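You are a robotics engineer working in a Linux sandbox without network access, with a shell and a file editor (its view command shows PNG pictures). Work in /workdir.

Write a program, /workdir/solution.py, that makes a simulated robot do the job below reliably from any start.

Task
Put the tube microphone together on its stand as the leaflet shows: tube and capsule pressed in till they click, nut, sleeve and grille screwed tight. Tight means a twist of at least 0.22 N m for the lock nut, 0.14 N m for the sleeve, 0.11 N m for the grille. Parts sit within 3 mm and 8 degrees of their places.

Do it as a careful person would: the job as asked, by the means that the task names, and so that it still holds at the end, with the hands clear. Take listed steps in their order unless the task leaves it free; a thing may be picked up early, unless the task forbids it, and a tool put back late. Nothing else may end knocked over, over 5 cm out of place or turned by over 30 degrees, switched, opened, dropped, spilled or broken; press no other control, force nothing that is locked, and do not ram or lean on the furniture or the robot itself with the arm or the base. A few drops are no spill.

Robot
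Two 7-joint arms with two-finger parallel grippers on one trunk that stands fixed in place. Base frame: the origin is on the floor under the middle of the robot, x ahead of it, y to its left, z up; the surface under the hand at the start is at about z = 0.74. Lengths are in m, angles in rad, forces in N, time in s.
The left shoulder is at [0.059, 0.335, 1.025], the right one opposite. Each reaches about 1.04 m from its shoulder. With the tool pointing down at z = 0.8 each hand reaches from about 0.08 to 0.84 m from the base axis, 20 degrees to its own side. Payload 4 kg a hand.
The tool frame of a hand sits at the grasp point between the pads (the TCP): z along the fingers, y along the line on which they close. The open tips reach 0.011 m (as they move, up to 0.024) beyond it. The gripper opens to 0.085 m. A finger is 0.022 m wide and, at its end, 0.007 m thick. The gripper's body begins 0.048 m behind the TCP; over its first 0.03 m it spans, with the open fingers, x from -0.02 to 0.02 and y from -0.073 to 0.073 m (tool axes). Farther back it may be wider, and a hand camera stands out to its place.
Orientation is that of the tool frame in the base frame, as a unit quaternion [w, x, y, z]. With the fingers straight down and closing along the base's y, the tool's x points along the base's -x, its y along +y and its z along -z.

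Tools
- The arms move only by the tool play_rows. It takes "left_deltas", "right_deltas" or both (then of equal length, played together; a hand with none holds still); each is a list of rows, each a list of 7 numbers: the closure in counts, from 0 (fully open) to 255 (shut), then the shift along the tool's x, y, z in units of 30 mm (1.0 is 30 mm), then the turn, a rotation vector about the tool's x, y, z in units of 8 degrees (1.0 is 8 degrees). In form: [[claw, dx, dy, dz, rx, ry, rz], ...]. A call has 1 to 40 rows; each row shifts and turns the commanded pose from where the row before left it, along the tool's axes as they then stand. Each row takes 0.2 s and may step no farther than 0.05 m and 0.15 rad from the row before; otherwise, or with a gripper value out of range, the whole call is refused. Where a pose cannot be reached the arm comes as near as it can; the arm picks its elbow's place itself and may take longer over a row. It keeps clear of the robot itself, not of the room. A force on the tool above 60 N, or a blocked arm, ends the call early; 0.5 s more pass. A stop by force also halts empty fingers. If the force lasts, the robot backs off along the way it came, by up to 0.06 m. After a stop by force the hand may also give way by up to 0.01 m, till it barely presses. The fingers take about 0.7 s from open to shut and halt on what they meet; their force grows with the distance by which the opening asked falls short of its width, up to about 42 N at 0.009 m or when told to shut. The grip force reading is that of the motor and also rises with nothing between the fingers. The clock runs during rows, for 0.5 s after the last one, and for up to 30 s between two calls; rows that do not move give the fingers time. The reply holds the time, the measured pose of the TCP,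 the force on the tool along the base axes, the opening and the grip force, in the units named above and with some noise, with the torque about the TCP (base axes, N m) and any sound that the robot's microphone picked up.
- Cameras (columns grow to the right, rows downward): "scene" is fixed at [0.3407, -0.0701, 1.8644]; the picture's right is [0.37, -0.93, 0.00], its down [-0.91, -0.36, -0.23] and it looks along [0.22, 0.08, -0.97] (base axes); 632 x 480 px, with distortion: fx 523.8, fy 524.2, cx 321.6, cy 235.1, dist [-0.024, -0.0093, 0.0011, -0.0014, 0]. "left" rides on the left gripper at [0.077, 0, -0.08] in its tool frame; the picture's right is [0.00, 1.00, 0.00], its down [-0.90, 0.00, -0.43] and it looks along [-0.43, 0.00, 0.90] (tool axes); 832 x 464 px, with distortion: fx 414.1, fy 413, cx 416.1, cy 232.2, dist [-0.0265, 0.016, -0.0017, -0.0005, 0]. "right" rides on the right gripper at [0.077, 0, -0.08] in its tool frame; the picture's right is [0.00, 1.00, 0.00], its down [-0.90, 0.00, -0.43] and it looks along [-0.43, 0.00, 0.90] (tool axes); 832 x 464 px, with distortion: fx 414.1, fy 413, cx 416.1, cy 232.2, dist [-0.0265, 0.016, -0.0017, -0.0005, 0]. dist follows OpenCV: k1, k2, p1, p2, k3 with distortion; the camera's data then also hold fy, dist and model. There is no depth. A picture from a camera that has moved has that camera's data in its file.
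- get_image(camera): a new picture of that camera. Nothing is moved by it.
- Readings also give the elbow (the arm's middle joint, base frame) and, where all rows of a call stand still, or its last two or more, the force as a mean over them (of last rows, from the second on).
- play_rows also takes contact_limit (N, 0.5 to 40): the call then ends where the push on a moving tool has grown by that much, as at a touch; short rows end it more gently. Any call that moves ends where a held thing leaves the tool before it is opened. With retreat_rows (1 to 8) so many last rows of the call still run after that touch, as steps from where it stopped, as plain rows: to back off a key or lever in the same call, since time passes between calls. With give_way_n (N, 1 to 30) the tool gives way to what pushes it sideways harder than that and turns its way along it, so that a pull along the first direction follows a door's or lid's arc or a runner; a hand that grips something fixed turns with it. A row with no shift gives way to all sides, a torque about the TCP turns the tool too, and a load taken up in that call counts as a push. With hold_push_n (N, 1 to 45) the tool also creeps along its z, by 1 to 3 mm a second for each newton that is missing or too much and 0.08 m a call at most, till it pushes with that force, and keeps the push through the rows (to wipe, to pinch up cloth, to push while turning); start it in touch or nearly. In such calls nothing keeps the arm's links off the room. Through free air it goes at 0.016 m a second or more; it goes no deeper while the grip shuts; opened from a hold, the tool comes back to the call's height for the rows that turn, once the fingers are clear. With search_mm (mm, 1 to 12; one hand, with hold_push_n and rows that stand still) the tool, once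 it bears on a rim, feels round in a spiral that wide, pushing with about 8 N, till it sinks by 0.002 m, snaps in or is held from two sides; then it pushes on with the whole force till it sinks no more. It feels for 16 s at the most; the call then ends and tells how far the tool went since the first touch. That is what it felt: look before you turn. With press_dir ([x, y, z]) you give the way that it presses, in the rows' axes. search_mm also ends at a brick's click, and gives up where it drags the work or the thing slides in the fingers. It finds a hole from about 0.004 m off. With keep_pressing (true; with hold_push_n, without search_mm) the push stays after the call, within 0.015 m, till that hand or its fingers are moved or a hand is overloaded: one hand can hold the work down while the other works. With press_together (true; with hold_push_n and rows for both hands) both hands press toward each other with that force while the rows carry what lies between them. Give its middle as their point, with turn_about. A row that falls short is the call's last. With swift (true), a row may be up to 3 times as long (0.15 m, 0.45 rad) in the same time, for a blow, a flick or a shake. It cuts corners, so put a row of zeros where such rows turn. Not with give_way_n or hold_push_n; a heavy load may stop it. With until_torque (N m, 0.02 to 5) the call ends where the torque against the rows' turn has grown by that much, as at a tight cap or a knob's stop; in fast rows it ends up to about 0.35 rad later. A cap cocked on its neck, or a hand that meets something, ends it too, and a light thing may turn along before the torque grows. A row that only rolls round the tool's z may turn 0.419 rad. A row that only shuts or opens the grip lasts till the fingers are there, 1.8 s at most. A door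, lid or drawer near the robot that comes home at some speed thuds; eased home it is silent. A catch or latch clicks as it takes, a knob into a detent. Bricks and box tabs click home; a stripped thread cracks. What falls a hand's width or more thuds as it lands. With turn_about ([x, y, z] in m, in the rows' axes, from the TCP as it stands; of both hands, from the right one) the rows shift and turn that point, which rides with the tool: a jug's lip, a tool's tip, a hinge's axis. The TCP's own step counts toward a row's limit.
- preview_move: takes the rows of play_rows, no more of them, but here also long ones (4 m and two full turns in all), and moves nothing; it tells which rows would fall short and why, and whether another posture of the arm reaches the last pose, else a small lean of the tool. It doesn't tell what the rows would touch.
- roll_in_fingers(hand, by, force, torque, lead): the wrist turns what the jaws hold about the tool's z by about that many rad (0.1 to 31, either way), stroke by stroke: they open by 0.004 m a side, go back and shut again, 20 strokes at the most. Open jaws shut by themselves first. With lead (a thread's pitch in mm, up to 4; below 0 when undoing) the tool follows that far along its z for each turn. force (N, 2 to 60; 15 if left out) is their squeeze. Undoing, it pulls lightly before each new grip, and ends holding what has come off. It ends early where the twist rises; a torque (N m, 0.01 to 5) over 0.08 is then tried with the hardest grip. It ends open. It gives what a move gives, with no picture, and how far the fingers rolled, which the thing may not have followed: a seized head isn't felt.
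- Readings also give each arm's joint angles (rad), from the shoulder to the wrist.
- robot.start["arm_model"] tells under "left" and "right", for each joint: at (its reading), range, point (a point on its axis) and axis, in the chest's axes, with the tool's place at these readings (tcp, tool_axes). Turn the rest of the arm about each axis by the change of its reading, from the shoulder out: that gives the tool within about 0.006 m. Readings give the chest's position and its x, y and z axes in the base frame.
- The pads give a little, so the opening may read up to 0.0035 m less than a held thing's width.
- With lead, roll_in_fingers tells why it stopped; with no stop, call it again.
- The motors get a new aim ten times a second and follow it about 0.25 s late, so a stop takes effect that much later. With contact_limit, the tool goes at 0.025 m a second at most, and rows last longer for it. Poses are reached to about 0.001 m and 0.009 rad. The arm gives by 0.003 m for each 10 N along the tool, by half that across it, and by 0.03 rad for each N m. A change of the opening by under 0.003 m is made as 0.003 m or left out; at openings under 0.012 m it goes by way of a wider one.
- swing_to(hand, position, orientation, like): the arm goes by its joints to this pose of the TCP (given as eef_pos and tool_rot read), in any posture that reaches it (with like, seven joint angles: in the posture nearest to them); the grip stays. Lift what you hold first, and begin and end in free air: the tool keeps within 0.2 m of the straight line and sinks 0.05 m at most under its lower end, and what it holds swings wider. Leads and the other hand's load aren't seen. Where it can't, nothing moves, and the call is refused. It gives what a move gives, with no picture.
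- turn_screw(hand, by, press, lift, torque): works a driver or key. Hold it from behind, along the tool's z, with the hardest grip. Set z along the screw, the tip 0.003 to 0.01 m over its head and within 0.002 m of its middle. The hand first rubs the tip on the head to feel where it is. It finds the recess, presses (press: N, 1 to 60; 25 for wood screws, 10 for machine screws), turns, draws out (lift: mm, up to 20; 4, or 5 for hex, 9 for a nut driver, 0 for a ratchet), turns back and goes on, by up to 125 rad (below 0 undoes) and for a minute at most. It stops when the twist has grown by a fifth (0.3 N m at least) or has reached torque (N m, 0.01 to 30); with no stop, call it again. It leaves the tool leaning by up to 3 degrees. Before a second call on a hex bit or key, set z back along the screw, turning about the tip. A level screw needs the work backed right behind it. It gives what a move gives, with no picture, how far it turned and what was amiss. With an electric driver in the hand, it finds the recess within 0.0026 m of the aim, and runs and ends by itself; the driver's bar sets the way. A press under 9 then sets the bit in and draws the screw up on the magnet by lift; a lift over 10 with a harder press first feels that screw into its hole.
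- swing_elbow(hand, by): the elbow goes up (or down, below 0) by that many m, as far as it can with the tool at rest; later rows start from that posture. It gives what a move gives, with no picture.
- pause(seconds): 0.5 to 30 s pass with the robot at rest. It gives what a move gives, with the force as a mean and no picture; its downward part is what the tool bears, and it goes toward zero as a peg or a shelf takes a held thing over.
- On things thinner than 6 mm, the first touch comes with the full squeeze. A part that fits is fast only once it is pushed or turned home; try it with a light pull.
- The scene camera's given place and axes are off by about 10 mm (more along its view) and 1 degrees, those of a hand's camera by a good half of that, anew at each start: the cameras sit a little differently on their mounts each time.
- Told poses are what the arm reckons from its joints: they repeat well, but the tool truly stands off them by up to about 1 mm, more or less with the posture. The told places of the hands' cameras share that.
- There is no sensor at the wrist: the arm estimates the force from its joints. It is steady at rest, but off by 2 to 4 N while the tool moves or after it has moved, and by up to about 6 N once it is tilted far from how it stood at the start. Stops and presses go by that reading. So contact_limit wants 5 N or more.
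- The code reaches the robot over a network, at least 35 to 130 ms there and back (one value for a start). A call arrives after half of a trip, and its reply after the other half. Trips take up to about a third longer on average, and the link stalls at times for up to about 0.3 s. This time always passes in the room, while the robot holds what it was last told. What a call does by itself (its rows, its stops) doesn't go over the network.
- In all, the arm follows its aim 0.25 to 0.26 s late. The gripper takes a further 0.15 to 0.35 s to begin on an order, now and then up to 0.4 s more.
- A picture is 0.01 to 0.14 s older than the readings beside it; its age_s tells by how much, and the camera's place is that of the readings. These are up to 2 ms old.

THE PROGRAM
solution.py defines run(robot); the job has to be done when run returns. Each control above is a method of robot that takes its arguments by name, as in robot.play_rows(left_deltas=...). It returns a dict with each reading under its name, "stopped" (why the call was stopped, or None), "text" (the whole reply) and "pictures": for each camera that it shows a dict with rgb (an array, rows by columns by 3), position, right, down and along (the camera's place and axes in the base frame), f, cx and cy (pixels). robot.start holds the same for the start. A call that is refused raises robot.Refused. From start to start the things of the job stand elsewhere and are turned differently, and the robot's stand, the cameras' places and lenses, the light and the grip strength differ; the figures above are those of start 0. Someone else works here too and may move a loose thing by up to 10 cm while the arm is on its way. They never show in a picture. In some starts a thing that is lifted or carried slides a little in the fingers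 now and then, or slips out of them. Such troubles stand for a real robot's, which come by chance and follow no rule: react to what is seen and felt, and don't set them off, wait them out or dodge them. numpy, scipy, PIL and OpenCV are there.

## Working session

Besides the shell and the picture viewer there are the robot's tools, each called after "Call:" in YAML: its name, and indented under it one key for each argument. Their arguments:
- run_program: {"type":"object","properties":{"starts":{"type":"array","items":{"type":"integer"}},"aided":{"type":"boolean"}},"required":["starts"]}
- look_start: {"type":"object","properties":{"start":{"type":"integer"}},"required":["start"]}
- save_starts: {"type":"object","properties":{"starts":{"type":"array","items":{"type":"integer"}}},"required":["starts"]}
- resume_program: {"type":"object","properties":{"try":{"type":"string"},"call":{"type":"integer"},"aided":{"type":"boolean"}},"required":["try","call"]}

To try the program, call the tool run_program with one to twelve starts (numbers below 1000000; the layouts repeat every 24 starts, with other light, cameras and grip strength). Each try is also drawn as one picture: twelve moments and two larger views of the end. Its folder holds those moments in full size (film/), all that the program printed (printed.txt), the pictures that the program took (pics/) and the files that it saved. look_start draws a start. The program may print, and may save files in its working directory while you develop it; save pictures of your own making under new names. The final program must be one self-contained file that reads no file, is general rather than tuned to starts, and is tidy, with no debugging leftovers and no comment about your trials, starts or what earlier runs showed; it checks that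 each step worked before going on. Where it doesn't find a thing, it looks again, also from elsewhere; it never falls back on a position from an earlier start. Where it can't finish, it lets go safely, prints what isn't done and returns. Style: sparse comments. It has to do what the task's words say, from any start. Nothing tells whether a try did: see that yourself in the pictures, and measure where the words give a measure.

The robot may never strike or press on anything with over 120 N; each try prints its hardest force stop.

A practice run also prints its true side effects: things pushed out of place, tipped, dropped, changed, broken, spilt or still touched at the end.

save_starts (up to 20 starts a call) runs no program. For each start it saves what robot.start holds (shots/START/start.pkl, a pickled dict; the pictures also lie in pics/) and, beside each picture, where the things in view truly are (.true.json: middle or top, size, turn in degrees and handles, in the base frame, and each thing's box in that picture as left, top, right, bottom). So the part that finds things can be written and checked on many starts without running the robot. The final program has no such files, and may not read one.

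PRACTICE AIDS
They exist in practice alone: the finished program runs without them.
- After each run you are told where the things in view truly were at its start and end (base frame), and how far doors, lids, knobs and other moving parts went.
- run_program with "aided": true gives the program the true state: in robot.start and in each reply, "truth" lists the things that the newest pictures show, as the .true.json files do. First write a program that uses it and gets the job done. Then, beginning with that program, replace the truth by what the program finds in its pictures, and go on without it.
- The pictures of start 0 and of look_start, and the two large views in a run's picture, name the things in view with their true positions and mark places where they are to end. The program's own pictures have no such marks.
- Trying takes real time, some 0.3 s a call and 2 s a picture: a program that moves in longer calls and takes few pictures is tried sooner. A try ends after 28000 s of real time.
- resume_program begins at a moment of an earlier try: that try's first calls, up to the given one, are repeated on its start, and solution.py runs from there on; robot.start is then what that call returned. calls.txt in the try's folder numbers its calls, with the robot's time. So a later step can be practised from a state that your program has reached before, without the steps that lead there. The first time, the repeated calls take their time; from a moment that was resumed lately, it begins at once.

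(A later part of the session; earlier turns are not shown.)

```bash
cd /workdir; cat src/10_geom.py src/20_shapes.py
```

```text
"""Puts the tube microphone together on its stand, in the order of the leaflet."""
import collections
import contextlib
import copy
import itertools

import cv2
import numpy as np
from scipy.spatial.transform import Rotation

MM = 0.001
DEG = np.pi / 180
TABLE = 0.74
HANDS = ("left", "right")
X, Y, Z = np.eye(3)


class Trouble(Exception):
    """A step did not go as planned."""


# ---------------------------------------------------------------- geometry

def norm(v):
    return np.linalg.norm(v, axis=-1)


def unit(v):
    v = np.asarray(v, float)
    return v / np.maximum(norm(v)[..., None], 1e-12)


def turn(vector):
    return Rotation.from_rotvec(vector).as_matrix()


def turn_of(matrix):
    return Rotation.from_matrix(matrix).as_rotvec()


def frame(place=(0, 0, 0), axes=np.eye(3)):
    pose = np.eye(4)
    pose[:3, :3], pose[:3, 3] = axes, place
    return pose


def spin(axis, angle):
    return frame(axes=turn(axis * angle))


def inv(pose):
    return frame(-pose[:3, :3].T @ pose[:3, 3], pose[:3, :3].T)


def apply(pose, points):
    return np.asarray(points) @ pose[:3, :3].T + pose[:3, 3]


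def shifted(pose, by):
    return frame(pose[:3, 3] + by, pose[:3, :3])


def apart(a, b):
    """Distance and angle between two poses."""
    return norm(a[:3, 3] - b[:3, 3]), norm(turn_of(a[:3, :3].T @ b[:3, :3]))


def nudge(step):
    return frame(step[:3], turn(step[3:]))


def part_way(a, b, share):
    change = inv(a) @ b
    return a @ nudge(share * np.r_[change[:3, 3], turn_of(change[:3, :3])])


def heading(v):
    return np.arctan2(v[1], v[0])


class Solids:
    """Boxes and cylinders; a row holds the middle, the axes, the half sizes and whether it is round."""

    def __init__(self, rows=()):
        self.rows = np.reshape(rows, (-1, 16))
        self.middle, self.half = self.rows[:, :3], self.rows[:, 12:15]
        self.axes, self.round = self.rows[:, 3:12].reshape(-1, 3, 3), self.rows[:, 15] > 0

    @staticmethod
    def one(pose, half, is_round=False):
        return Solids(np.r_[pose[:3, 3], pose[:3, :3].ravel(), half, is_round])

    def __add__(self, other):
        return Solids(np.vstack([self.rows, other.rows]))

    def at(self, pose):
        return Solids(np.c_[apply(pose, self.middle), (pose[:3, :3] @ self.axes).reshape(-1, 9), self.rows[:, 12:]])

    def local(self, points):
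        return (points[None] - self.middle[:, None]) @ self.axes

    def distance(self, points):
        flat = points.reshape(-1, 3)
        best = np.full(len(flat), 1.0)
        for middle, axes, half, is_round in zip(self.middle, self.axes, self.half, self.round):
            q = np.abs((flat - middle) @ axes)
            if is_round:
                q[:, 0], q[:, 1] = np.hypot(q[:, 0], q[:, 1]), -1
            q -= half
            out = np.maximum(q, 0)
            deep = np.minimum(np.maximum(np.maximum(q[:, 0], q[:, 1]), q[:, 2]), 0)
            best = np.minimum(best, np.sqrt(np.einsum("ij,ij->i", out, out)) + deep)
        return best.reshape(points.shape[:-1])

    def hide(self, points, eye, grow=0.0):
        """Which points have a solid between them and the eye."""
        if not len(self.rows) or not len(points):
            return np.zeros(len(points), bool)
        start = self.local(points)
        way = self.local(eye[None]) - start + 1e-12
        half = np.maximum(self.half + grow, 1e-5)[:, None]
        t0, t1 = (-half - start) / way, (half - start) / way
        enter, leave = np.minimum(t0, t1).max(2), np.maximum(t0, t1).min(2)
        a, b = (way[..., :2] ** 2).sum(2), (way * start)[..., :2].sum(2)
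        root = b * b - a * ((start[..., :2] ** 2).sum(2) - half[..., 0] ** 2)
        width = np.sqrt(np.maximum(root, 0))
        enter = np.where(self.round[:, None], np.maximum(enter, (-b - width) / a), enter)
        leave = np.where(self.round[:, None], np.minimum(leave, (-b + width) / a), leave)
        return (np.maximum(enter, 0) < np.minimum(leave, 1)).any(0)


# ---------------------------------------------------------------- shapes of the things (sizes in mm)

class Shape:
    """Sharp edges, curved skin, coloured spots and solids of a thing in its own frame."""

    def __init__(self, step=2.0, contrast=1.0):
        self.step, self.contrast = step, contrast
        self.edges, self.skin, self.spots = np.zeros((0, 6)), np.zeros((0, 6)), np.zeros((0, 7))
        self.solids, self.hull = Solids(), Solids()

    def _add(self, name, points, ways, at, *extra):
        rows = np.c_[apply(at, points.reshape(-1, 3) * MM), ways.reshape(-1, 3) @ at[:3, :3].T]
        rows = np.c_[rows, np.tile(extra, (len(rows), 1))]
        setattr(self, name, np.vstack([getattr(self, name), rows]))
        return self

    def join(self, other, at):
        for name in ("edges", "skin", "spots"):
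            rows = getattr(other, name)
            rows = np.c_[apply(at, rows[:, :3]), rows[:, 3:6] @ at[:3, :3].T, rows[:, 6:]]
            setattr(self, name, np.vstack([getattr(self, name), rows]))
        self.solids += other.solids.at(at)
        self.hull += other.hull.at(at)
        return self

    def squeezed(self, way, share):
        """The shape pressed together along a direction."""
        shape, change = Shape(self.step, self.contrast), np.eye(3) - (1 - min(share, 1)) * np.outer(way, way)
        shape.edges, shape.skin = (np.c_[rows[:, :3] @ change, rows[:, 3:]] for rows in (self.edges, self.skin))
        shape.solids = self.solids
        return shape

    def _along(self, a, b, step=None):
        a, b = np.array(a, float), np.array(b, float)
        count = max(1, round(norm(b - a) / (step or self.step)))
        return a + (np.arange(count)[:, None] + 0.5) / count * (b - a)

    def _round(self, count):
        angle = np.arange(count) * 2 * np.pi / count
        return np.c_[np.cos(angle), np.sin(angle), np.zeros(count)]

    def solid(self, middle, half, is_round=False, at=np.eye(4), opaque=True):
        piece = Solids.one(at @ frame(np.array(middle) * MM), np.array(half) * MM, is_round)
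        self.hull += piece
        if opaque:
            self.solids += piece
        return self

    def circle(self, r, z, at=np.eye(4)):
        out = self._round(max(12, round(2 * np.pi * r / self.step)))
        return self._add("edges", out * r + Z * z, np.cross(Z, out), at)

    def line(self, *corners, at=np.eye(4)):
        for a, b in zip(corners, corners[1:]):
            points = self._along(a, b)
            self._add("edges", points, np.tile(unit(np.subtract(b, a)), (len(points), 1)), at)
        return self

    def rectangle(self, x0, x1, y, z, at=np.eye(4)):
        return self.line((x0, -y, z), (x1, -y, z), (x1, y, z), (x0, y, z), (x0, -y, z), at=at)

    def turned(self, *profile, at=np.eye(4), colour=None, outline=True):
        """The surface swept by a profile of (r, z) points that runs with the outside to its right."""
        for a, b in zip(profile, profile[1:]):
            dr, dz = unit(np.subtract(b, a))
            for r, z in self._along(a, b) if outline and abs(dz) > 0.05 else ():
                out = self._round(60)
                self._add("skin", out * r + Z * z, out * dz - Z * dr, at)
            for r, z in self._along(a, b, 2 * self.step) if colour is not None else ():
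                out = self._round(max(4, round(np.pi * r / self.step)))
                self._add("spots", out * r + Z * z, out * dz - Z * dr, at, colour)
        return self

    def rod(self, r, z0, z1, at=np.eye(4), colour=None, rims=(0, 1), opaque=True):
        for k in rims:
            self.circle(r, (z0, z1)[k], at)
        self.turned((r, z0), (r, z1), at=at, colour=colour)
        return self.solid((0, 0, (z0 + z1) / 2), (r, r, (z1 - z0) / 2), True, at, opaque)

    def face(self, r0, r1, z, colour, at=np.eye(4)):
        """A flat ring; it faces up where r0 > r1."""
        return self.turned((r0, z), (r1, z), at=at, colour=colour)

    def stripe(self, a, b, normal, colour, at=np.eye(4)):
        points = self._along(a, b, 2 * self.step)
        return self._add("spots", points, np.tile(normal, (len(points), 1)), at, colour)

    def block(self, x0, x1, y, z0, z1, at=np.eye(4), colour=None):
        self.rectangle(x0, x1, y, z0, at).rectangle(x0, x1, y, z1, at)
        for a, b in itertools.product((x0, x1), (-y, y)):
            self.line((a, b, z0), (a, b, z1), at=at)
        if colour is not None:
            for a in self._along([x0], [x1], 2 * self.step)[:, 0]:
                self.stripe((a, -y, z1), (a, y, z1), Z, colour, at)
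        return self.solid(((x0 + x1) / 2, 0, (z0 + z1) / 2), ((x1 - x0) / 2, y, (z1 - z0) / 2), at=at)

    def star(self, outer, inner, half):
        """Cords that zigzag between six outer and six inner points, each given as (r, z)."""
        corners = [turn(Z * k * 30 * DEG) @ np.insert((inner, outer)[k % 2], 1, 0) for k in range(13)]
        for a, b in zip(corners, corners[1:]):
            aside = unit(np.cross(Z, b - a)) * half
            self.line(a + aside, b + aside).line(a - aside, b - aside)
        return self

    def bend(self, r, z, radius, first, last, at=np.eye(4), colour=None):
        """A rounded rim: an arc about (r, z), swept round the axis."""
        angle = np.linspace(first, last, round((last - first) / 9) + 1) * DEG
        count = max(24, round(2 * np.pi * (r + radius) / self.step))
        out = self._round(count)
        for k, a in enumerate(angle):
            normal = (out * np.cos(a) + Z * np.sin(a)) @ turn(Z * k * 2.4)
            self._add("skin", (out * r + Z * z) @ turn(Z * k * 2.4) + normal * radius, normal, at)
        profile = np.c_[r + radius * np.cos(angle), z + radius * np.sin(angle)][::5]
        return self.turned(*profile, at=at, colour=colour, outline=False)


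def beside(x):
    return frame((x * MM, 0, 0))


BLACK, GREY, BRASS, TEAL, RED, WOOD, PALE, MIRROR, BARE = range(9)
POST, SOCKET, DISC = 65, -61, 13
SCREEN = frame((0, 0, 0.1657), turn(Y * 90 * DEG))
BOARD = spin(Y, -63 * DEG)
DRAWING = BOARD @ frame((0.046, -0.154, 0))

SHAPES = {
    "base": Shape(2.5).rod(89.8, 1.5, 9.3, beside(DISC))
    .turned((86, 12), (0, 16), at=beside(DISC), colour=BLACK, outline=False)
    .solid((DISC, 0, 6), (87.5, 87.5, 6), True).solid((DISC, 0, 8), (84, 84, 8), True, opaque=False)
    .rod(15.1, 16.2, 24.6).rod(6.15, 25, 33.7, rims=(1,))
    .rod(10, 14.5, 36, beside(POST)).block(POST - 5, POST + 5, 5, 36, 45.4).rod(3.6, 45.4, 56, beside(POST), rims=(1,))
    .block(SOCKET - 7.7, SOCKET + 7.7, 11.7, 15.3, 39).rectangle(SOCKET - 3.6, SOCKET + 3.6, 6.7, 39),
    "ring": Shape(1.5).rod(14.35, 0.4, 8.9, colour=RED).circle(7.4, 9.8).circle(7.4, 0.2)
    .face(14, 7.4, 10, RED).face(7.4, 14, 0, RED).solid((0, 0, 5), (13, 13, 5), True),
    "mount": Shape().rod(26.8, 0, 25.2, colour=BLACK).circle(25.2, 25.2).face(26, 0, 25.2, BLACK).face(0, 26, 0, BLACK)
    .bend(41.8, 2.7, 2.8, -180, 180, colour=BLACK).solid((0, 0, 4.5), (45, 45, 4.5), True, opaque=False)
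    .block(POST - 12.7, POST + 12.7, 12.8, 0, 11.5, colour=BLACK).rectangle(POST - 5.9, POST + 5.9, 5.9, 11.5)
    .rectangle(POST - 5.9, POST + 5.9, 5.9, 0).block(41, POST - 12.7, 6.7, 0, 11.5)
    .star((42.1, 5.4), (27.9, 12.1), 1.13),
    "nut": Shape(1.5).rod(13.9, 0.5, 16, colour=MIRROR, rims=(0,)).circle(13.05, 17.7).circle(4.3, 0)
    .face(12, 0, 17.7, MIRROR).face(5, 13, 0, MIRROR).solid((0, 0, 16.5), (13, 13, 1.2), True),
    "body": Shape().rod(23.05, 1.55, 29.45).rod(23.05, 29.45, 33.1, colour=BLACK, rims=(1,))
    .rod(23.05, 33.1, 35.55, rims=(1,)).rod(19.6, 37.2, 43.5, colour=BRASS).circle(18.15, 45.5)
    .circle(6.85, 45.5).face(18, 7, 46, BRASS).face(0, 21, 0, MIRROR).solid((0, 0, 22.7), (17.5, 17.5, 22.7), True),
    "tube": Shape(1.2, 0.55).rod(5.2, 0, 14, rims=(), opaque=False).rod(10.45, 9, 43.2, rims=(0,), opaque=False)
    .rod(6.05, 14.6, 38.6, colour=GREY, rims=()).rod(8.9, 14.15, 15.1, rims=()).rod(8.9, 38.15, 39.1, rims=())
    .circle(8.9, 14.65).circle(8.9, 38.6).turned((10, 44.8), (7.9, 51.7), colour=GREY).circle(10, 44.8).circle(7.9, 51.7)
    .solid((0, 0, 45.8), (9.4, 9.4, 1), True).solid((0, 0, 48.2), (7.9, 7.9, 3.5), True)
    .solid((0, 0, 51), (7, 7, 6), True, opaque=False),
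    "sleeve": Shape().rod(22.95, 0.1, 76.95, colour=TEAL).circle(20.3, 0).rod(19.8, 78.2, 84.2, colour=BRASS, rims=(0,))
    .circle(18.2, 86).circle(4.85, 86).face(18, 5, 86, BRASS).face(0, 19, 0, BLACK)
    .solid((0, 0, 82), (17.5, 17.5, 4), True),
    "capsule": Shape(1.2).rod(3.7, 0.5, 6, rims=(0,)).rod(11.95, 7.95, 19.65, colour=BRASS)
    .rod(11.95, 19.65, 22.4, rims=(1,)).rod(11.95, 22.4, 27.6, colour=BRASS, rims=(1,)).circle(10.9, 29).circle(9.77, 29)
    .face(4, 11, 6, BRASS).face(11, 0, 29, BRASS).solid((0, 0, 17.5), (10.6, 10.6, 11.5), True),
    "grille": Shape().rod(23, 0.1, 12.2).circle(20.3, 0.1).rod(22.7, 12.2, 39.7, colour=GREY, rims=())
    .bend(4.5, 39.7, 18.2, 0, 90, colour=GREY).face(0, 19, 0, BLACK).solid((0, 0, 46), (17, 17, 7), True)
    .solid((0, 0, 50), (14, 14, 8), True, opaque=False),
    "filter": Shape(3).block(-3, 3, 6.1, 0, 41).rod(6.2, 41, 120, colour=BLACK, rims=(0,))
    .bend(42.9, 0, 4.1, -180, 180, SCREEN).face(40, 0, 0, BLACK, SCREEN).face(0, 40, 0, BLACK, SCREEN)
    .solid((0, 0, 0), (44, 44, 1), True, SCREEN).solid((0, 0, 0), (47, 47, 4), True, SCREEN, opaque=False),
    "holder": Shape(4).block(-175, 35, 35, 0, 24, colour=WOOD).circle(6.8, 24, beside(-148))
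    .circle(4.7, 24, beside(-85)),
    "leaflet": Shape(8).block(0, 297, 210, -4, 0, BOARD, PALE).solid((148.5, 0, -86), (148.5, 210, 86), at=BOARD)
    .rectangle(96, 185, 202, 0, BOARD).rectangle(7, 274, 101, 0, BOARD).line((7, 0, 0), (274, 0, 0), at=BOARD)
    .stripe((-10, -210, 0), (-10, 210, 0), Z, BARE).stripe((-30, -210, 0), (-30, 210, 0), Z, BARE)
    .stripe((-50, -210, 0), (-50, 210, 0), Z, BARE).circle(35, 0, DRAWING).face(34, 2, 0, BLACK, DRAWING),
}


def fingertip(width):
    """How far the tips reach beyond the TCP at an opening."""
    return 0.05715 * np.sqrt(1 - ((width / 2 - 0.005) / 0.05715) ** 2) - 0.0322


def pads(width):
    """The finger pads in the tool frame."""
    shape, tip = Shape(1.5), fingertip(width) / MM
    for side in (1, -1):
        inner, outer, root = side * (width / MM / 2 + 0.3), side * (width / MM / 2 + 6.7), tip - 37.5
        shape.line((11, outer, tip - 16), (11, outer, tip - 5)).line((11, inner, root), (11, outer, root))
        shape.line((-11, inner, root + 3), (-11, inner, tip - 5)).line((-6, inner, tip), (6, inner, tip))
        shape.stripe((11, (inner + outer) / 2, root), (11, (inner + outer) / 2, tip - 5), X, BLACK)
    return shape
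```

```bash
cd /workdir; cat src/30_vision.py
```

```text
# ---------------------------------------------------------------- seeing

def lookup(image, uv):
    uv = np.asarray(uv, np.float32)
    flat = uv.reshape(-1, 2)
    padded = np.zeros(((len(flat) // 1000 + 1) * 1000, 2), np.float32)
    padded[:len(flat)] = flat
    values = cv2.remap(image, padded.reshape(-1, 1000, 2), None, cv2.INTER_LINEAR)
    return values.reshape(len(padded), -1)[:len(flat)].reshape(uv.shape[:-1] + image.shape[2:])


def blur(image, sigma):
    return cv2.GaussianBlur(image, (0, 0), sigma)


def gradients(image):
    gx, gy = (cv2.Sobel(image, cv2.CV_32F, k, 1 - k, scale=1 / 8) for k in (1, 0))
    return (gx * gx).mean(2), (gy * gy).mean(2), (gx * gy).mean(2)


def doubled(normal):
    return np.c_[normal[:, 0] ** 2 - normal[:, 1] ** 2, 2 * normal[:, 0] * normal[:, 1]]


def ramp(value, low, high):
    return np.clip((value - low) / (high - low), 0, 1)


def paints(rgb, table):
    """How much each pixel looks like each of the colours, going by its ratio to the table's."""
    ratio = np.log((rgb + 4) / (table + 4))
    light, red, yellow = ratio.mean(2), ratio[..., 0] - ratio[..., 1], ratio[..., 1] - ratio[..., 2]
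    plain = ramp(np.abs(red), 0.2, 0.12) * ramp(yellow, 0.3, 0.15)
    cool, glare = ramp(red + 2 * yellow, -0.06, -0.13), ramp(light, 0.3, 0.45)
    maps = {
        BLACK: plain * ramp(light, -0.45, -0.7),
        GREY: plain * np.maximum(ramp(light, -0.35, -0.6), cool) * ramp(light, -1.7, -1.3),
        BRASS: np.maximum(ramp(yellow, 0.25, 0.45) * ramp(red, 0.45, 0.3), glare * 0.7),
        TEAL: ramp(red, -0.15, -0.28),
        RED: ramp(red, 0.3, 0.45),
        WOOD: ramp(np.abs(red - 0.21), 0.12, 0.07) * ramp(np.abs(yellow - 0.22), 0.16, 0.1) * ramp(light, -1, -0.7),
        PALE: np.maximum(plain * cool * ramp(light, -0.9, -0.6), glare),
    }
    maps[MIRROR], maps[BARE] = maps[PALE], 1 - maps[PALE]
    return [(255 * maps[colour]).astype(np.uint8) for colour in sorted(maps)]


class View:
    """A picture with its camera's pose and maps of its sharp edges and its colours."""

    def __init__(self, picture, mount=np.eye(4), blockers=Solids(), table=None):
        axes = np.array([picture["right"], picture["down"], picture["along"]]).T
        self.told = frame(picture["position"], turn(turn_of(axes)))
        self.tool, self.mount, self.blockers, self.table = self.told @ inv(CAMERA), mount, blockers, table
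        self.focal = np.array([picture["f"], picture.get("fy", picture["f"])])
        self.centre = np.array([picture["cx"], picture["cy"]])
        self.lens = np.array(picture.get("dist", np.zeros(5)), float)
        self.rgb = blur(picture["rgb"].astype(np.float32), 0.7)
        self.size = np.array(self.rgb.shape[1::-1])
        xx, yy, xy = gradients(self.rgb)
        broad = gradients(blur(self.rgb, 2.5))
        self.noise = max(float(np.median(np.sqrt(xx + yy))), 0.3)
        sharp = np.maximum(np.sqrt(xx + yy) - np.sqrt(broad[0] + broad[1]), 0)
        self.edgy = sharp ** 2 / (sharp ** 2 + (2 * self.noise + 0.6) ** 2)
        # Edge directions as doubled angles, so that light-dark and dark-light count alike.
        self.field = np.dstack([xx - yy, 2 * xy]) * (self.edgy / (xx + yy + 1e-6))[..., None]
        self.sigma, self.soft, self.paints = None, None, None

    @property
    def pose(self):
        return self.told @ self.mount

    def soft_field(self, sigma):
        if sigma != self.sigma:
            soft = blur(self.field, sigma) * np.hypot(1, sigma / 1.2).astype(np.float32)
            self.sigma, self.soft = sigma, soft / np.maximum(np.hypot(soft[..., :1], soft[..., 1:]), 1)
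        return self.soft

    def table_colour(self):
        points = table_points(0.02, TABLE)
        return np.median(lookup(self.rgb, self.pixels(points[self.visible(points, Solids(), Solids())])), 0)

    def looks_like(self, colour, points):
        self.paints = self.paints or paints(self.rgb, self.table)
        return lookup(self.paints[colour], self.pixels(points)) / np.float32(255)

    def pixels(self, points):
        q = apply(inv(self.pose), points)
        a, b = (q[..., k] / np.maximum(q[..., 2], 1e-3) for k in (0, 1))
        k1, k2, p1, p2 = self.lens[:4]
        rr = np.minimum(a * a + b * b, 2)
        gain = 1 + k1 * rr + k2 * rr * rr
        return np.stack([a * gain + 2 * p1 * a * b + p2 * (rr + 2 * a * a),
                         b * gain + p1 * (rr + 2 * b * b) + 2 * p2 * a * b], -1) * self.focal + self.centre

    def inside(self, uv, border=4):
        return ((uv > border) & (uv < self.size - border)).all(-1)

    def visible(self, points, own, others, margin=-0.2 * MM):
        eye = self.pose[:3, 3]
        keep = np.flatnonzero(self.inside(self.pixels(points)))
        for solids, grow in ((own, -0.4 * MM), (self.blockers, 1.0 * MM), (others, margin)):
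            keep = keep[~solids.hide(points[keep], eye, grow)]
        return keep

    def outline(self, shape, pose, others=Solids()):
        """Visible edge points of a shape: place, pixel, normal in the picture and pixels moved per metre."""
        eye = apply(inv(pose), self.pose[:3, 3])
        sight = unit(shape.edges[:, :3] - eye)
        across = np.cross(shape.edges[:, 3:], sight)
        grazed = np.abs((unit(shape.skin[:, :3] - eye) * shape.skin[:, 3:]).sum(1)) < 0.055
        rows = np.vstack([np.c_[shape.edges[:, :3], unit(across)][norm(across) > 0.15], shape.skin[grazed]])
        points = apply(pose, rows[:, :3])
        keep = self.visible(points, shape.solids.at(pose), others)
        keep = keep[np.argsort(keep * 0.618 % 1)]
        uv, cell = self.pixels(points[keep]), max(shape.step * MM * self.focal[0] / norm(eye), 1.5)
        once = np.unique(np.round(uv / cell) @ (1, 4096), return_index=True)[1]  # edges that coincide count once
        keep, uv = keep[once], uv[once]
        points, normal = points[keep], rows[keep, 3:] @ pose[:3, :3].T
        slope = np.stack([self.pixels(points + 1e-5 * axis) - uv for axis in (X, Y, Z)], 1) / 1e-5
        run = np.einsum("ni,nik->nk", np.cross(normal, points - self.pose[:3, 3]), slope)
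        return points, uv, unit(run[:, ::-1] * [1, -1]), slope

    def nearest_edges(self, uv, normal, reach):
        """Signed distance in pixels to the likeliest edge along each normal, and how much it counts."""
        steps = np.arange(-np.ceil(reach * 2) - 3, np.ceil(reach * 2) + 4) / 2
        line = uv[:, None] + steps[:, None] * normal[:, None]
        side = normal[:, None, ::-1] * [1, -1]
        profile = sum(lookup(self.rgb, line + k * side) for k in (-1, 0, 1)) / 3
        rise = np.sqrt(((profile[:, 2:] - profile[:, :-2]) ** 2).mean(2))
        before, here, after = rise[:, :-2], rise[:, 1:-1], rise[:, 2:]
        where = steps[2:-2] + 0.25 * (before - after) / np.minimum(before - 2 * here + after, -1e-6)
        agree = np.maximum((lookup(self.field, line[:, 2:-2]) * doubled(normal)[:, None]).sum(2), 0) ** 2
        agree *= (here >= before) & (here > after)
        best = (agree * np.sqrt(here) * np.exp(-(steps[2:-2] / reach) ** 2)).argmax(1)
        rows = np.arange(len(uv))
        return np.clip(where[rows, best], -reach - 1, reach + 1), agree[rows, best]


def edge_terms(view, shape, pose, others, reach):
    """Edge misfits of a shape in a view, their weights, the points, and how a point's shift changes its misfit."""
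    points, uv, normal, slope = view.outline(shape, pose, others)
    misfit, weight = view.nearest_edges(uv, normal, reach)
    weight = weight / (1 + (misfit / (0.6 * reach)) ** 2) ** 2
    return misfit, weight, points, np.einsum("nik,nk->ni", slope, normal)


def levers(points, pull, about):
    """Change of each misfit for a shift along, and a turn about, the axes of a frame."""
    return np.c_[pull @ about[:3, :3], np.cross(points - about[:3, 3], pull) @ about[:3, :3]]


def refine(shape, pose, views, spread, about=None, others=Solids(), reaches=(3, 2, 2, 1.5, 1.5)):
    """Fits a pose to the edges. spread tells how far it may be off along and about the axes of a frame."""
    about = frame(pose[:3, 3]) if about is None else about
    spread = np.asarray(spread, float)
    first, step, support = inv(about) @ pose, np.zeros(6), 0.0
    for reach in reaches:
        terms = [edge_terms(view, shape, pose, others, reach) for view in views]
        misfit, weight, points, pull = (np.concatenate(column) for column in zip(*terms))
        lever = levers(points, pull, about @ frame(step[:3] * spread[:3])) * spread
        step += np.linalg.solve((lever.T * weight) @ lever + np.eye(6), (lever.T * weight) @ misfit - step)
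        pose = about @ nudge(step * spread) @ first
        support = weight.sum() / (len(weight) + 10) / shape.contrast
    return pose, support


def grid(reach, step, axes=(X, Y)):
    line = np.arange(-round(reach / step), round(reach / step) + 1) * step
    return np.array(list(itertools.product(line, repeat=len(axes)))) @ np.array(axes)


def sample(count, most):
    """At most so many evenly spread indices, and how many each stands for."""
    return np.linspace(0, count - 1, min(most, count)).astype(int), max(count / most, 1)


def edge_scores(view, shape, pose, shifts, others, sigma, most=160):
    """For each shift of the pose, how well the picture's edges agree with the shape's, summed; and their count."""
    points, _, normal, _ = view.outline(shape, pose, others)
    pick, share = sample(len(points), most)
    found = lookup(view.soft_field(sigma), view.pixels(points[pick] + shifts[:, None]))
    return np.einsum("snk,nk->s", found, doubled(normal[pick])) * share, len(points)


def peaks(shape, poses, views, shifts, others=Solids(), sigma=1.5, most=160, count=3):
    """The best few of the poses with their shifts, each some way from the others, and their scores."""
    scores = []
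    for pose in poses:
        sums, counts = zip(*(edge_scores(view, shape, pose, shifts, others, sigma, most) for view in views))
        scores.append(sum(sums) / (sum(counts) + 10))
    scores, found = np.array(scores), []
    marks = shape.edges[sample(len(shape.edges), 8)[0], :3]
    marks = np.array([apply(pose, marks) for pose in poses])[:, None] + shifts[:, None]
    while len(found) < count and scores.max() > -1:
        k, j = np.unravel_index(scores.argmax(), scores.shape)
        found.append((shifted(poses[k], shifts[j]), scores[k, j]))
        scores[norm(marks - marks[k, j]).max(-1) < 2.1 * MM] = -1
    return found


def seek(*arguments, **options):
    return peaks(*arguments, **options, count=1)[0]


def turned_about(pose, point, angles):
    return [frame(point) @ spin(Z, angle) @ frame(-point) @ pose for angle in angles]


def calibrate(views, base):
    """How a hand's camera truly sits, from its views of the open fingers and of the stand base.

    Also gives the base's pose, and how well it fits in all the views and in the last.
    """
    shape, fingers = SHAPES["base"], pads(OPEN)
    views, bare = ([copy.copy(view) for view in views] for _ in range(2))
    for view in bare:
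        view.blockers = Solids()
    shifts = grid(28 * MM, 2 * MM, (Z,))[:, None] + grid(16 * MM, MM)
    scores = np.zeros(shifts.shape[:2])
    for view, (k, layer) in itertools.product(bare, enumerate(shifts)):
        trial = view, fingers, view.tool, -layer @ view.pose[:3, :3].T, Solids()
        scores[k] += edge_scores(*trial, 3)[0] * colour_scores(*trial)[0]
    mount = views[0].mount @ frame(shifts.reshape(-1, 3)[scores.argmax()])
    spread = np.r_[0.02, 0.02, 0.001, 2e-4, 2e-4, 0.2, 0.008, 0.008, 0.008, 0.012, 0.012, 0.012]
    for k, reach in enumerate((8, 5, 0, 8, 6, 4, 3, 2, 2, 1.5, 1.5)):
        for view in views + bare:
            view.mount = mount
        if not reach:
            base = seek(shape, [base], views, grid(0.036, 0.002), sigma=4)[0]
            middle = apply(base, X * DISC * MM)
            base = seek(shape, turned_about(base, middle, np.arange(120) * 3 * DEG), views, grid(0.002, 0.002),
                        sigma=3, most=600)[0]
            continue
        normal = np.eye(12)
        right = np.r_[0, 0, TABLE - base[2, 3], np.cross(base[:3, 2], Z)[:2], 0, -mount[:3, 3], -turn_of(mount[:3, :3])]
        right, supports = right / spread, []
        for view, thing, pose in [(v, fingers, v.tool) for v in bare] + [(v, shape, base) for v in views if k > 1]:
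            misfit, weight, points, pull = edge_terms(view, thing, pose, Solids(), reach)
            if thing is shape:
                supports.append((weight.sum(), len(weight) + 3))
            else:
                weight = weight / len(views)
            lever = np.c_[levers(points, pull, frame(base[:3, 3])) * (thing is shape), -levers(points, pull, view.pose)]
            lever *= spread
            normal, right = normal + (lever.T * weight) @ lever, right + (lever.T * weight) @ misfit
        step = np.linalg.solve(normal, right) * spread
        base, mount = frame(base[:3, 3] + step[:3], turn(step[3:6]) @ base[:3, :3]), mount @ nudge(step[6:])
    agreeing, count = np.transpose(supports)
    return mount, base, agreeing.sum() / count.sum(), agreeing[-1] / count[-1]
```

```bash
cd /workdir; cat src/35_find.py
```

```text
# ---------------------------------------------------------------- finding things on the table

TABLE_TOP = np.array([0.6, 0.1, TABLE]), 1.0  # a level top that things may lie on: its middle and its radius
PERCHED = 0.05, 2 * MM  # how far the tilt and the height of a thing that is not flat on the table may be off


def table_points(step, height):
    x, y = np.meshgrid(np.arange(0.27, 1.0, step), np.arange(-0.47, 0.68, step), indexing="ij")
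    return np.stack([x, y, np.full_like(x, height)], -1).reshape(-1, 3)


def blobs(colour, radius, height, views, screens, hulls=Solids(), top=TABLE_TOP, count=8):
    """The free places on a top where the views agree best on a patch of a colour."""
    step, (middle, reach) = float(np.clip(radius / 3, 0.004, 0.012)), top
    points = table_points(step, middle[2] + height)
    found = [view.looks_like(colour, points) for view in views]
    live = np.flatnonzero((np.max(found, 0) > 0.3) & (norm(points - middle) < reach))
    live = live[hulls.distance(points[live]) > 0]
    total, seen = np.zeros(len(points)), np.full(len(points), 0.3)
    for view, values in zip(views, found):
        eye = view.pose[:3, 3]
        behind = eye + (points[live] - eye) * (eye[2] - middle[2] - 4 * MM) / (eye[2] - middle[2] - height)
        keep = live[view.visible(behind, Solids(), screens, 5 * MM)]
        total[keep] += values[keep]
        seen[keep] += 1
    evidence = blur(((total / seen) ** 2).reshape(len(np.unique(points[:, 0])), -1), 0.6 * radius / step).ravel()
    places = []
    while len(places) < count and evidence.max() > 0.02:
        places.append(points[evidence.argmax()])
        evidence[norm(points - places[-1]) < 1.5 * radius + 0.01] = 0
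    return places


def colour_scores(view, shape, pose, shifts, others, most=120):
    """For each shift of the pose, how many of the shape's visible spots have their colour; and their count."""
    eye = apply(inv(pose), view.pose[:3, 3])
    sight, normal = unit(eye - shape.spots[:, :3]), shape.spots[:, 3:6]
    shows_ceiling = (2 * dot(sight, normal)[:, None] * normal - sight) @ pose[2, :3] > 0.5
    spots = shape.spots[(dot(sight, normal) > 0.25) & (shows_ceiling | (shape.spots[:, 6] != MIRROR))]
    pick, share = sample(len(spots), most)
    spots = spots[pick]
    points = apply(pose, spots[:, :3])
    keep = view.visible(points, shape.solids.at(pose), others)
    total = np.zeros(len(shifts))
    for colour in np.unique(spots[keep, 6]):
        found = view.looks_like(int(colour), points[keep][spots[keep, 6] == colour] + shifts[:, None])
        shows_hand = colour == MIRROR and norm(eye) < 0.18
        total += np.maximum(found, 0.8 * shows_hand).sum(1)
    return total * share, len(keep) * share


def colour_match(shape, pose, views, others, shifts=np.zeros((1, 3))):
    sums, counts = zip(*(colour_scores(view, shape, pose, shifts, others) for view in views))
    return (sum(sums) + 1) / (sum(counts) + 4)


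def absent(shape, pose, views, others):
    """Whether the views have a thing's place in plain sight, without its colours."""
    sums, counts = zip(*(colour_scores(view, shape, pose, np.zeros((1, 3)), others) for view in views))
    return sum(counts) > 20 and sum(sums)[0] < 0.3 * sum(counts)


def extent(shape):
    """The middle of a shape and how far it reaches from there."""
    points = np.vstack([shape.edges, shape.skin])[:, :3]
    middle = (points.min(0) + points.max(0)) / 2
    return middle, norm(points - middle).max()


def yaws(pose, point, reach, step):
    return turned_about(pose, point, grid(reach, step, [[1.0]])[:, 0]) if reach else [pose]


class Sighting:
    """A pose of a thing, and how well the edges and the colours in the pictures agree with it."""

    def __init__(self, pose, support, colour):
        self.pose, self.support, self.colour = pose, support, colour
        self.credible, self.sure = support * colour > 0.07, support * colour > 0.13

    def doubted(self, share):
        return Sighting(self.pose, share * self.support, self.colour)


def best_of(sightings):
    return max(sightings, key=lambda sighting: sighting.support * sighting.colour)


def settle(shape, pose, views, others, swing, reach=5 * MM, tilt=1e-4, rise=2e-4, count=3):
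    """Fits a thing that rests near a pose."""
    (middle, size), sightings = extent(shape), []
    spread = (0.004, 0.004, rise, tilt, tilt, 0.08 if swing else 1e-4)
    poses = yaws(pose, apply(pose, middle), swing, min(4 * MM / size, 7 * DEG))
    for pose, _ in peaks(shape, poses, views, grid(reach, max(reach / 8, MM)), others, max(reach / (4 * MM), 1.5), count=count):
        pose, support = refine(shape, pose, views, spread, frame(apply(pose, middle)), others, (4, 3, 2, 1.5, 1.5))
        sightings.append(Sighting(pose, support, colour_match(shape, pose, views, others)[0]))
    return best_of(sightings)


def slanted(shape, place, views, others):
    """Fits a round thing that rests at any slant on a top, about over a place on it."""
    middle, points, poses, sightings = extent(shape)[0], np.vstack([shape.edges, shape.skin])[:, :3], [], []
    for tilt in np.arange(15, 166, 15) * DEG:
        tipped = spin(Y, tilt) @ frame(-middle)
        poses += turned_about(shifted(tipped, place - Z * apply(tipped, points)[:, 2].min()), place, ROUND)
    for pose, _ in peaks(shape, poses, views, grid(0.021, 0.003), others, 4, count=8):
        spread = (3e-3, 3e-3, 2e-3, 0.1, 0.1, 0.1)
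        pose, support = refine(shape, pose, views, spread, frame(apply(pose, middle)), others, (7, 5, 4, 3, 2, 1.5, 1.5))
        sightings.append(Sighting(pose, support, colour_match(shape, pose, views, others)[0]))
    return best_of(sightings)


def tube_profiles(pose, view, along):
    """Along a lying tube: how light and how streaky its core is, and what lines run beside and across the core."""
    axis, across = pose[:3, 2], np.arange(-12, 12.1, 0.5)
    side = unit(np.cross(axis, view.pose[:3, 3] - pose[:3, 3]))
    points = pose[:3, 3] + (along[:, None, None] * axis + across[:, None] * side) * MM
    grey, core = np.log(lookup(view.rgb, view.pixels(points)) + 4).mean(2), abs(across) <= 5
    streaks = cv2.GaussianBlur(grey, (0, 0), sigmaX=0.5, sigmaY=3)
    streaks = abs(np.roll(streaks, 2, 1) + np.roll(streaks, -2, 1) - 2 * streaks)
    lines = sum(abs(np.gradient(np.gradient(grey, axis=k), axis=k)) for k in (0, 1))
    bars = abs(np.gradient(cv2.GaussianBlur(grey, (0, 0), sigmaX=2, sigmaY=0.5), axis=0))
    return (np.percentile(grey[:, core], 30, axis=1), np.log(np.median(streaks[:, core], 1) + 0.004),
            np.log(lines[:, abs(abs(across) - 8.8) < 1.8].mean(1) + 1e-4),
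            np.log(np.median(bars[:, abs(across) <= 8], 1) + 0.004))


def tube_way_round(pose, views):
    """The lying tube's pose, shifted and turned end for end so that pins, plate and dome are where the views have them."""
    middle, along = apply(pose, Z * 26 * MM), np.arange(-24, 76.1, 0.5)
    views = [view for view in views if abs(dot(unit(view.pose[:3, 3] - middle), pose[:3, 2])) < 0.5]
    if not views:
        return pose
    light, pins, glass, bars = np.mean([tube_profiles(pose, view, along) for view in views], 0)
    # Each cue is greater over the first stretch of the tube than over the second (mm from the ends of the pins).
    cues = ((light, (8, 13.5), (15.5, 21)), (light, (52.5, 56), (46, 51)), (0.5 * light, (1, 13), (46, 51)),
            (0.7 * pins, (1, 9), (-9, -2)), (0.7 * pins, (9, 13), (39.5, 43)),
            (0.8 * glass, (46, 52), (1, 7)), (0.7 * glass, (40, 52), (57, 64)),
            (0.4 * bars, (13.5, 15.5), (17, 24)), (0.3 * bars, (37.5, 39.5), (29, 36)))

    def likeness(guess):
        way, shift = guess
        at = along[::way] - shift
        return sum(cue[(at >= a) & (at <= b)].mean() - cue[(at >= c) & (at <= d)].mean() for cue, (a, b), (c, d) in cues)

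    way, shift = max(itertools.product((1, -1), np.arange(-11, 11.1, 0.5)), key=likeness)
    return turned_about(pose, middle, [np.pi * (way < 0)])[0] @ frame(Z * shift * MM)


def nut_way_round(pose, views):
    """The nut's pose, turned end for end if the views show its hole at the other end."""
    def holed(end):
        facing = [view for view in views if dot(unit(end[:3, 3] - view.pose[:3, 3]), end[:3, 2]) > 0.35]
        return np.mean([lookup(view.edgy, view.pixels(apply(end, grid(4 * MM, MM)))).mean() for view in facing] or 0.3)

    return max(pose, pose @ PARTS["nut"].flipped, key=holed)


def hunt(shape, rest, turns, views, others, hulls, patch, top):
    """Looks all over a top for a thing in a rest pose, by the colour that it then shows from above."""
    (middle, size), play = extent(shape), () if top is TABLE_TOP else PERCHED
    upper = shape.spots[shape.spots[:, 3:6] @ rest[2, :3] > 0.3]
    colour = np.bincount(upper[:, 6].astype(int)).argmax()
    height = min(apply(rest, upper[upper[:, 6] == colour, :3])[:, 2].mean(), 0.03 if size > 0.1 else 0.1)
    found, core = [Sighting(None, 0, 0)], (shape.spots[::5, :3] + middle) / 2
    for place in blobs(colour, patch, height, views, others, hulls, top):
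        near = [view for view in views if view.inside(view.pixels(place), -40)] or views
        centred, tried = shifted(rest, np.r_[place[:2] - apply(rest, middle)[:2], top[0][2]]), []
        for pose in turned_about(centred, place, ROUND if turns else [0]):
            for reach in (0.6 * size, 0.15 * size):
                shifts = grid(reach, reach / 4)
                match = colour_match(shape, pose, near, others, shifts)
                pose = shifted(pose, shifts[(match - 0.2 * norm(shifts)).argmax()])
            tried.append((match.max(), pose))
        best = max(match for match, _ in tried)
        if best < max(0.3, 0.7 * best_of(found).colour):
            continue
        step, scored = 0.02 * size + 0.5 * MM, []
        for match, pose in tried:
            if match > 0.8 * best:
                poses = yaws(pose, apply(pose, middle), 5 * DEG if turns and size > 0.05 else 0, 5 * DEG)
                pose, score = seek(shape, poses, near, grid((12 if size > 0.2 else 6) * step, step), others, 1.5 + 10 * size)
                scored.append((score * match, pose))
        scored.sort(key=lambda row: -row[0])
        sightings = [settle(shape, pose, near, others, 7 * DEG * turns, 5 * MM, *play, count=1) for _, pose in scored[:3]]
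        found += [sighting for sighting in sightings if hulls.distance(apply(sighting.pose, core)).min() > -2 * MM]
    return best_of(found).doubted(0.6 if play else 1)
```

```bash
cd /workdir; cat src/55_scout.py
```

```text
# ---------------------------------------------------------------- getting about and keeping track of things

# In the order in which the things are looked for: the radius of the patch of colour that each shows from above.
PATCHES = {"base": 0.06, "holder": 0.035, "filter": 0.035, "leaflet": 0.06, "sleeve": 0.023, "ring": 0.012,
           "mount": 0.03, "body": 0.018, "grille": 0.022, "capsule": 0.012, "tube": 0.012, "nut": 0.012}
STATIONS = {"left": [(0.42, 0.42), (0.64, 0.42), (0.62, 0.14)], "right": [(0.40, 0.08), (0.42, -0.22), (0.64, -0.2)]}
SURVEY_TURNS = (0, 80 * DEG, -80 * DEG)
FAR_EDGE = Solids.one(frame((1.2, 0, TABLE)), (0.255, 1, 0.2))
UNEXPLORED = Solids.one(frame((0.7, 0.1, 0.85)), (0.4, 0.7, 0.11))


def rests(name, upset):
    """Poses in which a thing may rest on the table, each with whether its turn counts."""
    if name not in PARTS:
        return [(np.eye(4), True)]
    part = PARTS[name]
    upright, flipped, lying = (np.eye(4), name in KEYED), (part.flipped, name in KEYED), (part.lying, True)
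    usual = [upright if part.squat else lying]
    unusual = {"ring": [lying], "filter": [], "tube": [], "mount": [flipped], "capsule": [flipped]}
    return usual + unusual.get(name, [flipped, lying if part.squat else upright]) if upset else usual


class Scout:
    """Moves the arms about the bench and finds out where the things are."""

    def __init__(self, robot):
        self.bench, self.parked, self.unexplored = Bench(), set(), UNEXPLORED
        self.hands = [Hand(robot, side) for side in HANDS]
        self.hands[0].other, self.hands[1].other = self.hands[::-1]

    def obstacles(self, hand):
        return self.bench.hulls() + self.unexplored + ROOM + hand.other.solids() + hand.other.camera_solid()

    def park(self, hand):
        if hand.side not in self.parked:
            place = (0.27, 0.52 if hand.side == "left" else -0.52, 1.1)
            tools = np.array([frame(place, turn(Z * angle) @ DOWN) for angle in ROUND[::3]])
            cost, postures = hand.rate(tools[:, None], ROOM)
            hand.travel(tools[cost.argmin()], postures[cost.argmin()], self.obstacles(hand))
            self.parked.add(hand.side)

    def go(self, hand, tool, posture):
        self.park(hand.other)
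        self.parked.discard(hand.side)
        hand.travel(tool, posture, self.obstacles(hand))

    def nearest_hand(self, point):
        """The handiest one to look at a point with; the filter would cover half of a picture."""
        return min(self.hands, key=lambda hand: norm(hand.chain.shoulder - point)
                   + 0.25 * (hand.side in self.parked) + (hand.cargo == "filter"))

    # ------------------------------------------------------------ taking pictures

    def glance(self, hand, doubt=False):
        """A picture; it also tells how the part in the fingers sits now."""
        view = hand.picture()
        if hand.cargo:
            hand.held = self.fit_held(hand, view, doubt)
            view.blockers += SHAPES[hand.cargo].solids.at(view.tool @ hand.held)
        return view

    def fit_held(self, hand, view, doubt):
        """The held part's pose in the tool frame. It may have slid and turned between the pads, far if it was pushed."""
        name, screens, tool = hand.cargo, self.bench.screens(), view.tool
        shape = SHAPES[name].squeezed(hand.gripped[1, :3], hand.width / hand.grasp.width if name == "ring" else 1)
        spread = np.array([6e-4, 3e-4, 6e-4, 0.002, 0.002, 0.002]) * shape.contrast
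        unmoved, support = refine(shape, tool @ hand.gripped, [view], spread, tool, screens)
        pitches = grid(21 if doubt else 6, 1.5 if name == "filter" else 3, [[DEG]])
        rolls = grid(5 * (name in KEYED), 2.5, [[DEG]])
        poses = [tool @ spin(Y, pitch) @ hand.gripped @ spin(Z, roll) for pitch in pitches for roll in rolls]
        spread[3:] += 0.02 * (Y + abs(hand.gripped[:3, 2]) * (name in KEYED))
        fits = []
        for pose, _ in peaks(shape, poses, [view], grid(6 * MM, 0.6 * MM, tool[:3, [0, 2]].T), screens, most=300, count=5):
            pose, better = refine(shape, pose, [view], spread, tool, screens)
            off, askew = apart(inv(tool) @ pose @ inv(hand.gripped), np.eye(4))
            fits.append((better / (1 + (off / 0.03 + askew) / (1 + 2 * doubt)), inv(tool) @ pose))
        better, slid = max(fits, key=lambda fit: fit[0])
        if better < 1.1 * support + 0.015:
            return inv(tool) @ unmoved
        hand.gripped = slid
        return slid

    def views_of(self, hand, point, distance, tilts, without=(), along=0, across=0):
        """A view of a point for each of the tilts, from as different sides as may be, and best along or across a line."""
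        moves, views = rate_looks(hand, self.bench, point, distance, (0, 15, 30, 45), without), []
        for tilt in tilts if moves else ():
            def cost(move):
                sight = (move.tool @ CAMERA)[:3, 2]
                alike = [2 * dot(sight, view.pose[:3, 2]) - 1.5 * apart(move.tool, view.tool)[1] for view in views]
                awry = abs(np.arccos(-sight[2] * 0.9999) - tilt * DEG) - abs(dot(sight, along)) + 1.5 * abs(dot(sight, across))
                return move.cost + 4 * awry + max(alike, default=0)
            move = min(moves, key=cost)
            self.go(hand, move.tool, move.posture)
            views.append(self.glance(hand))
        return views

    def survey(self, hand, yaw):
        views = []
        for x, y in STATIONS[hand.side]:
            tool = frame((x, y, TABLE + 0.3), turn(Z * yaw) @ DOWN)
            cost, postures = hand.rate(tool[None, None], self.bench.hulls() + ROOM)
            if np.isfinite(cost[0]):
                self.go(hand, tool, postures[0])
                views.append(self.glance(hand))
        return views

    # ------------------------------------------------------------ finding things

    def explore(self):
        """Finds the base, learns from it how the cameras sit, and finds everything else."""
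        views = {hand: [] for hand in self.hands}
        for yaw in SURVEY_TURNS:
            for hand in self.hands:
                views[hand] += self.survey(hand, yaw)
            if "base" in self.bench.missing:
                self.first_sight(views)
            if "base" not in self.bench.missing:
                self.review(sum(views.values(), []), yaw != 0)
            if not self.bench.missing:
                break
        if "base" in self.bench.missing:
            raise Trouble("the stand base was not found")
        self.unexplored = Solids()
        for hand in self.hands[::-1]:
            self.calibrate(hand)

    def first_sight(self, views):
        for hand, own in views.items():
            hand.table = np.median([view.table_colour() for view in own], 0)
            for view in own:
                view.table = hand.table
        for place in blobs(BLACK, PATCHES["base"], 0.012, sum(views.values(), []), Solids(), count=3):
            fits = {hand: calibrate(own, frame((*place[:2], TABLE))) for hand, own in views.items()}
            _, base, support, _ = max(fits.values(), key=lambda fit: fit[2])
            if support > 0.2:
                self.bench.note("base", base)
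                for hand, own in views.items():
                    hand.mount = fits[hand][0]
                    for view in own:
                        view.mount = hand.mount
                return

    def calibrate(self, hand):
        for _ in range(3):
            middle = apply(self.bench.poses["base"], (DISC * MM, 0, 0.02))
            views = self.views_of(hand, middle, 0.23, (15, 15, 40), ("base",))
            if not views:
                return
            mount, base, support, latest = calibrate(views, self.bench.poses["base"])
            if support > 0.2 and latest > 0.4 * support:
                hand.mount, self.bench.poses["base"] = mount, base
                return
            self.find("base", middle)

    def review(self, views, upset=True):
        """Notes which things the views show to be gone, and looks in them for all that are missing."""
        bench, sightings = self.bench, {}
        bench.missing |= {name for name, pose in bench.poses.items()
                          if name != "base" and absent(SHAPES[name], pose, views, bench.screens(name))}
        for name in PATCHES:
            if name in bench.missing:
                sighting = sightings[name] = self.hunt(name, views, upset)
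                if sighting.sure if name in PARTS else sighting.credible:
                    bench.note(name, sighting.pose)
        return sightings

    def hunt(self, name, views, upset):
        shape, screens = self.bench.shape(name), self.bench.screens(name)
        if name == "filter" and "holder" in self.bench.poses:
            sighting = settle(shape, raised(self.bench.poses["holder"], FILTER_FOOT), views, screens, 0, 2 * MM, 0.01)
            if sighting.credible:
                return sighting
        hulls = self.bench.hulls(name, *self.bench.missing, *self.bench.fitted) + FAR_EDGE if name in PARTS else Solids()
        tops = [TABLE_TOP] + [self.bench.disc()] * (upset and name in PARTS and "base" not in self.bench.missing)
        return best_of([hunt(shape, *rest, views, screens, hulls, PATCHES[name], top)
                        for rest in rests(name, upset) for top in tops])

    def find(self, name, near):
        """Looks for a thing that is not where it was: first about there, then everywhere."""
        bench, near, best = self.bench, np.r_[near[:2], TABLE], Sighting(None, 0, 0)
        for k, yaw in enumerate((0, *SURVEY_TURNS)):
            bench.missing.add(name)
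            views = [] if k else self.views_of(self.nearest_hand(near), near, 0.36, (15, 15))
            sighting = self.review(views or sum((self.survey(hand, yaw) for hand in self.hands), []))[name]
            if sighting.credible and name in PARTS and name != "filter":
                sighting = self.study(name, sighting)
            best = best_of([best, sighting])
            if best.sure if name in PARTS else best.credible:
                break
        if not best.credible:
            bench.missing.add(name)
            raise Trouble(f"the {name} was not found")
        bench.note(name, best.pose)
        if name == "base":
            self.orient_base()

    def study(self, name, sighting):
        """Finds from close by how a part has come to rest."""
        bench = self.bench
        bench.note(name, sighting.pose)
        middle = apply(sighting.pose, PARTS[name].middle)
        views = self.views_of(self.nearest_hand(middle), middle, 0.2, (30, 45), (name,), sighting.pose[:3, 2] * (1, 1, 0))
        if not views:
            return sighting
        sighting = self.hunt(name, views, True)
        if name not in KEYED:
            place = np.r_[middle[:2], (bench.disc() if bench.on_base(name) else TABLE_TOP)[0][2]]
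            sighting = best_of([sighting, slanted(SHAPES[name], place, views, bench.screens(name)).doubted(0.75)])
        if name == "nut":
            sighting.pose = nut_way_round(sighting.pose, views)
        return sighting

    def orient_base(self):
        """Finds from close by how the base is turned, which hardly shows from afar."""
        bench = self.bench
        shape, screens, pose = bench.shape("base"), bench.screens("base"), bench.poses["base"]
        middle = apply(pose, X * DISC * MM)
        views = self.views_of(self.nearest_hand(middle), raised(pose, 0.04)[:3, 3], 0.26, (30, 30), ("base", *bench.fitted))
        if views:
            pose = seek(SHAPES["base"], [pose], views, grid(0.02, 0.002), screens, 3)[0]
            turns = turned_about(pose, apply(pose, X * DISC * MM), np.arange(120) * 3 * DEG)
            pose = seek(shape, turns, views, grid(0.004, 0.002), screens, 2, 600)[0]
            bench.poses["base"] = refine(shape, pose, views, (3e-3, 3e-3, 3e-4, 1e-4, 1e-4, 0.05), None, screens, (5, 4, 3, 2, 2, 1.5))[0]

    def spot(self, name, view, reach, anywhere=False):
        """Fits a loose thing about where it is thought to be; tells whether it is there."""
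        shape, pose, screens = self.bench.shape(name), self.bench.poses[name], self.bench.screens(name)
        if name == "filter" and self.in_holder():
            self.spot("holder", view, reach)
            self.bench.poses[name] = pose = raised(self.bench.poses["holder"], FILTER_FOOT)
            return settle(shape, pose, [view], screens, 0, 2 * MM, 0.01).credible
        perched = name in PARTS and self.bench.on_base(name)
        swing = 7 * DEG if name not in PARTS or name in KEYED or not stands(pose) else 0
        sightings = [settle(shape, pose, [view], screens, swing, reach, *PERCHED * int(perched))]
        if anywhere:
            middle = apply(sightings[0].pose, PARTS[name].middle)
            if not stands(pose) and name not in ("tube", "nut"):
                sightings.append(settle(shape, turned_about(sightings[0].pose, middle, [np.pi])[0], [view], screens, swing, reach))
            other = self.hunt(name, [view], False)
            if other.credible and not perched and norm(apply(other.pose, PARTS[name].middle) - middle) > reach + 5 * MM:
                sightings.append(other.doubted(0.85))
        sighting = best_of(sightings)
        if sighting.credible:
            self.bench.poses[name] = sighting.pose
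        return sighting.credible

    def in_holder(self):
        poses = self.bench.poses
        return "holder" in poses and stands(poses["filter"]) and apart(poses["holder"], poses["filter"])[0] < 0.012

    def sight_base(self, views, name):
        """Fits the base, and the part on which another is to sit; tells whether the newest view shows the base there."""
        bench = self.bench
        shape, screens, known = bench.shape("base"), bench.screens("base"), bench.poses["base"]
        spread = (1e-3, 1e-3, 3e-4, 1e-4, 1e-4, 0.006 if name in ("mount", "nut", "filter") else 1e-4)
        pose, support = refine(shape, known, views, spread, None, screens, (4, 3, 2, 2, 1.5, 1.5))
        if len(views) == 1:
            nudged = seek(shape, [known], views, grid(6 * MM, MM), screens, 2)[0]
            nudged, better = refine(shape, nudged, views, spread, None, screens, (3, 2, 2, 1.5, 1.5))
            pose = nudged if better > 1.2 * support + 0.02 else pose
        if refine(shape, pose, views[-1:], np.zeros(6), None, screens, (2,))[1] < (0.11 if len(views) == 1 else 0.07):
            return len(views[-1].outline(shape, known, screens)[0]) < 40
        bench.poses["base"], below = pose, BEARERS.get(name)
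        if below:
            spread = (3e-4, 3e-4, 1e-5, 1e-5, 1e-5, 0.005)
            bench.fitted[below] = inv(pose) @ refine(SHAPES[below], bench.pose(below), views, spread, None, bench.screens(below))[0]
        return True

    def sight_seated(self, name, views, askew):
        """Fits a part on or over its seat."""
        part, shape, screens = PARTS[name], SHAPES[name], self.bench.screens(name)
        seat = self.bench.seat(name)
        poses = yaws(seat, seat[:3, 3], 42 * DEG * (name in KEYED), 3 * DEG)
        shifts = np.arange(-3 * MM, min(part.sinks, 0.03) + 6 * MM, 0.7 * MM)[:, None] * Z
        if askew:
            poses += [seat @ spin(np.array([np.cos(way), np.sin(way), 0]), tip * DEG) for way in ROUND[::3] for tip in (8, 16)]
            shifts = (shifts[::2, None] + grid(6 * MM, 1.5 * MM)).reshape(-1, 3)
        pose = seek(shape, poses, views, shifts, screens, most=300)[0]
        spread = (1e-3, 1e-3, 3e-3, 0.03, 0.03, 0.03) if askew else (4e-4, 4e-4, 3e-3, 0.005, 0.005, 0.02)
        pose, support = refine(shape, pose, views, spread, None, screens)
        return Sighting(pose, support, colour_match(shape, pose, views, screens)[0])
```

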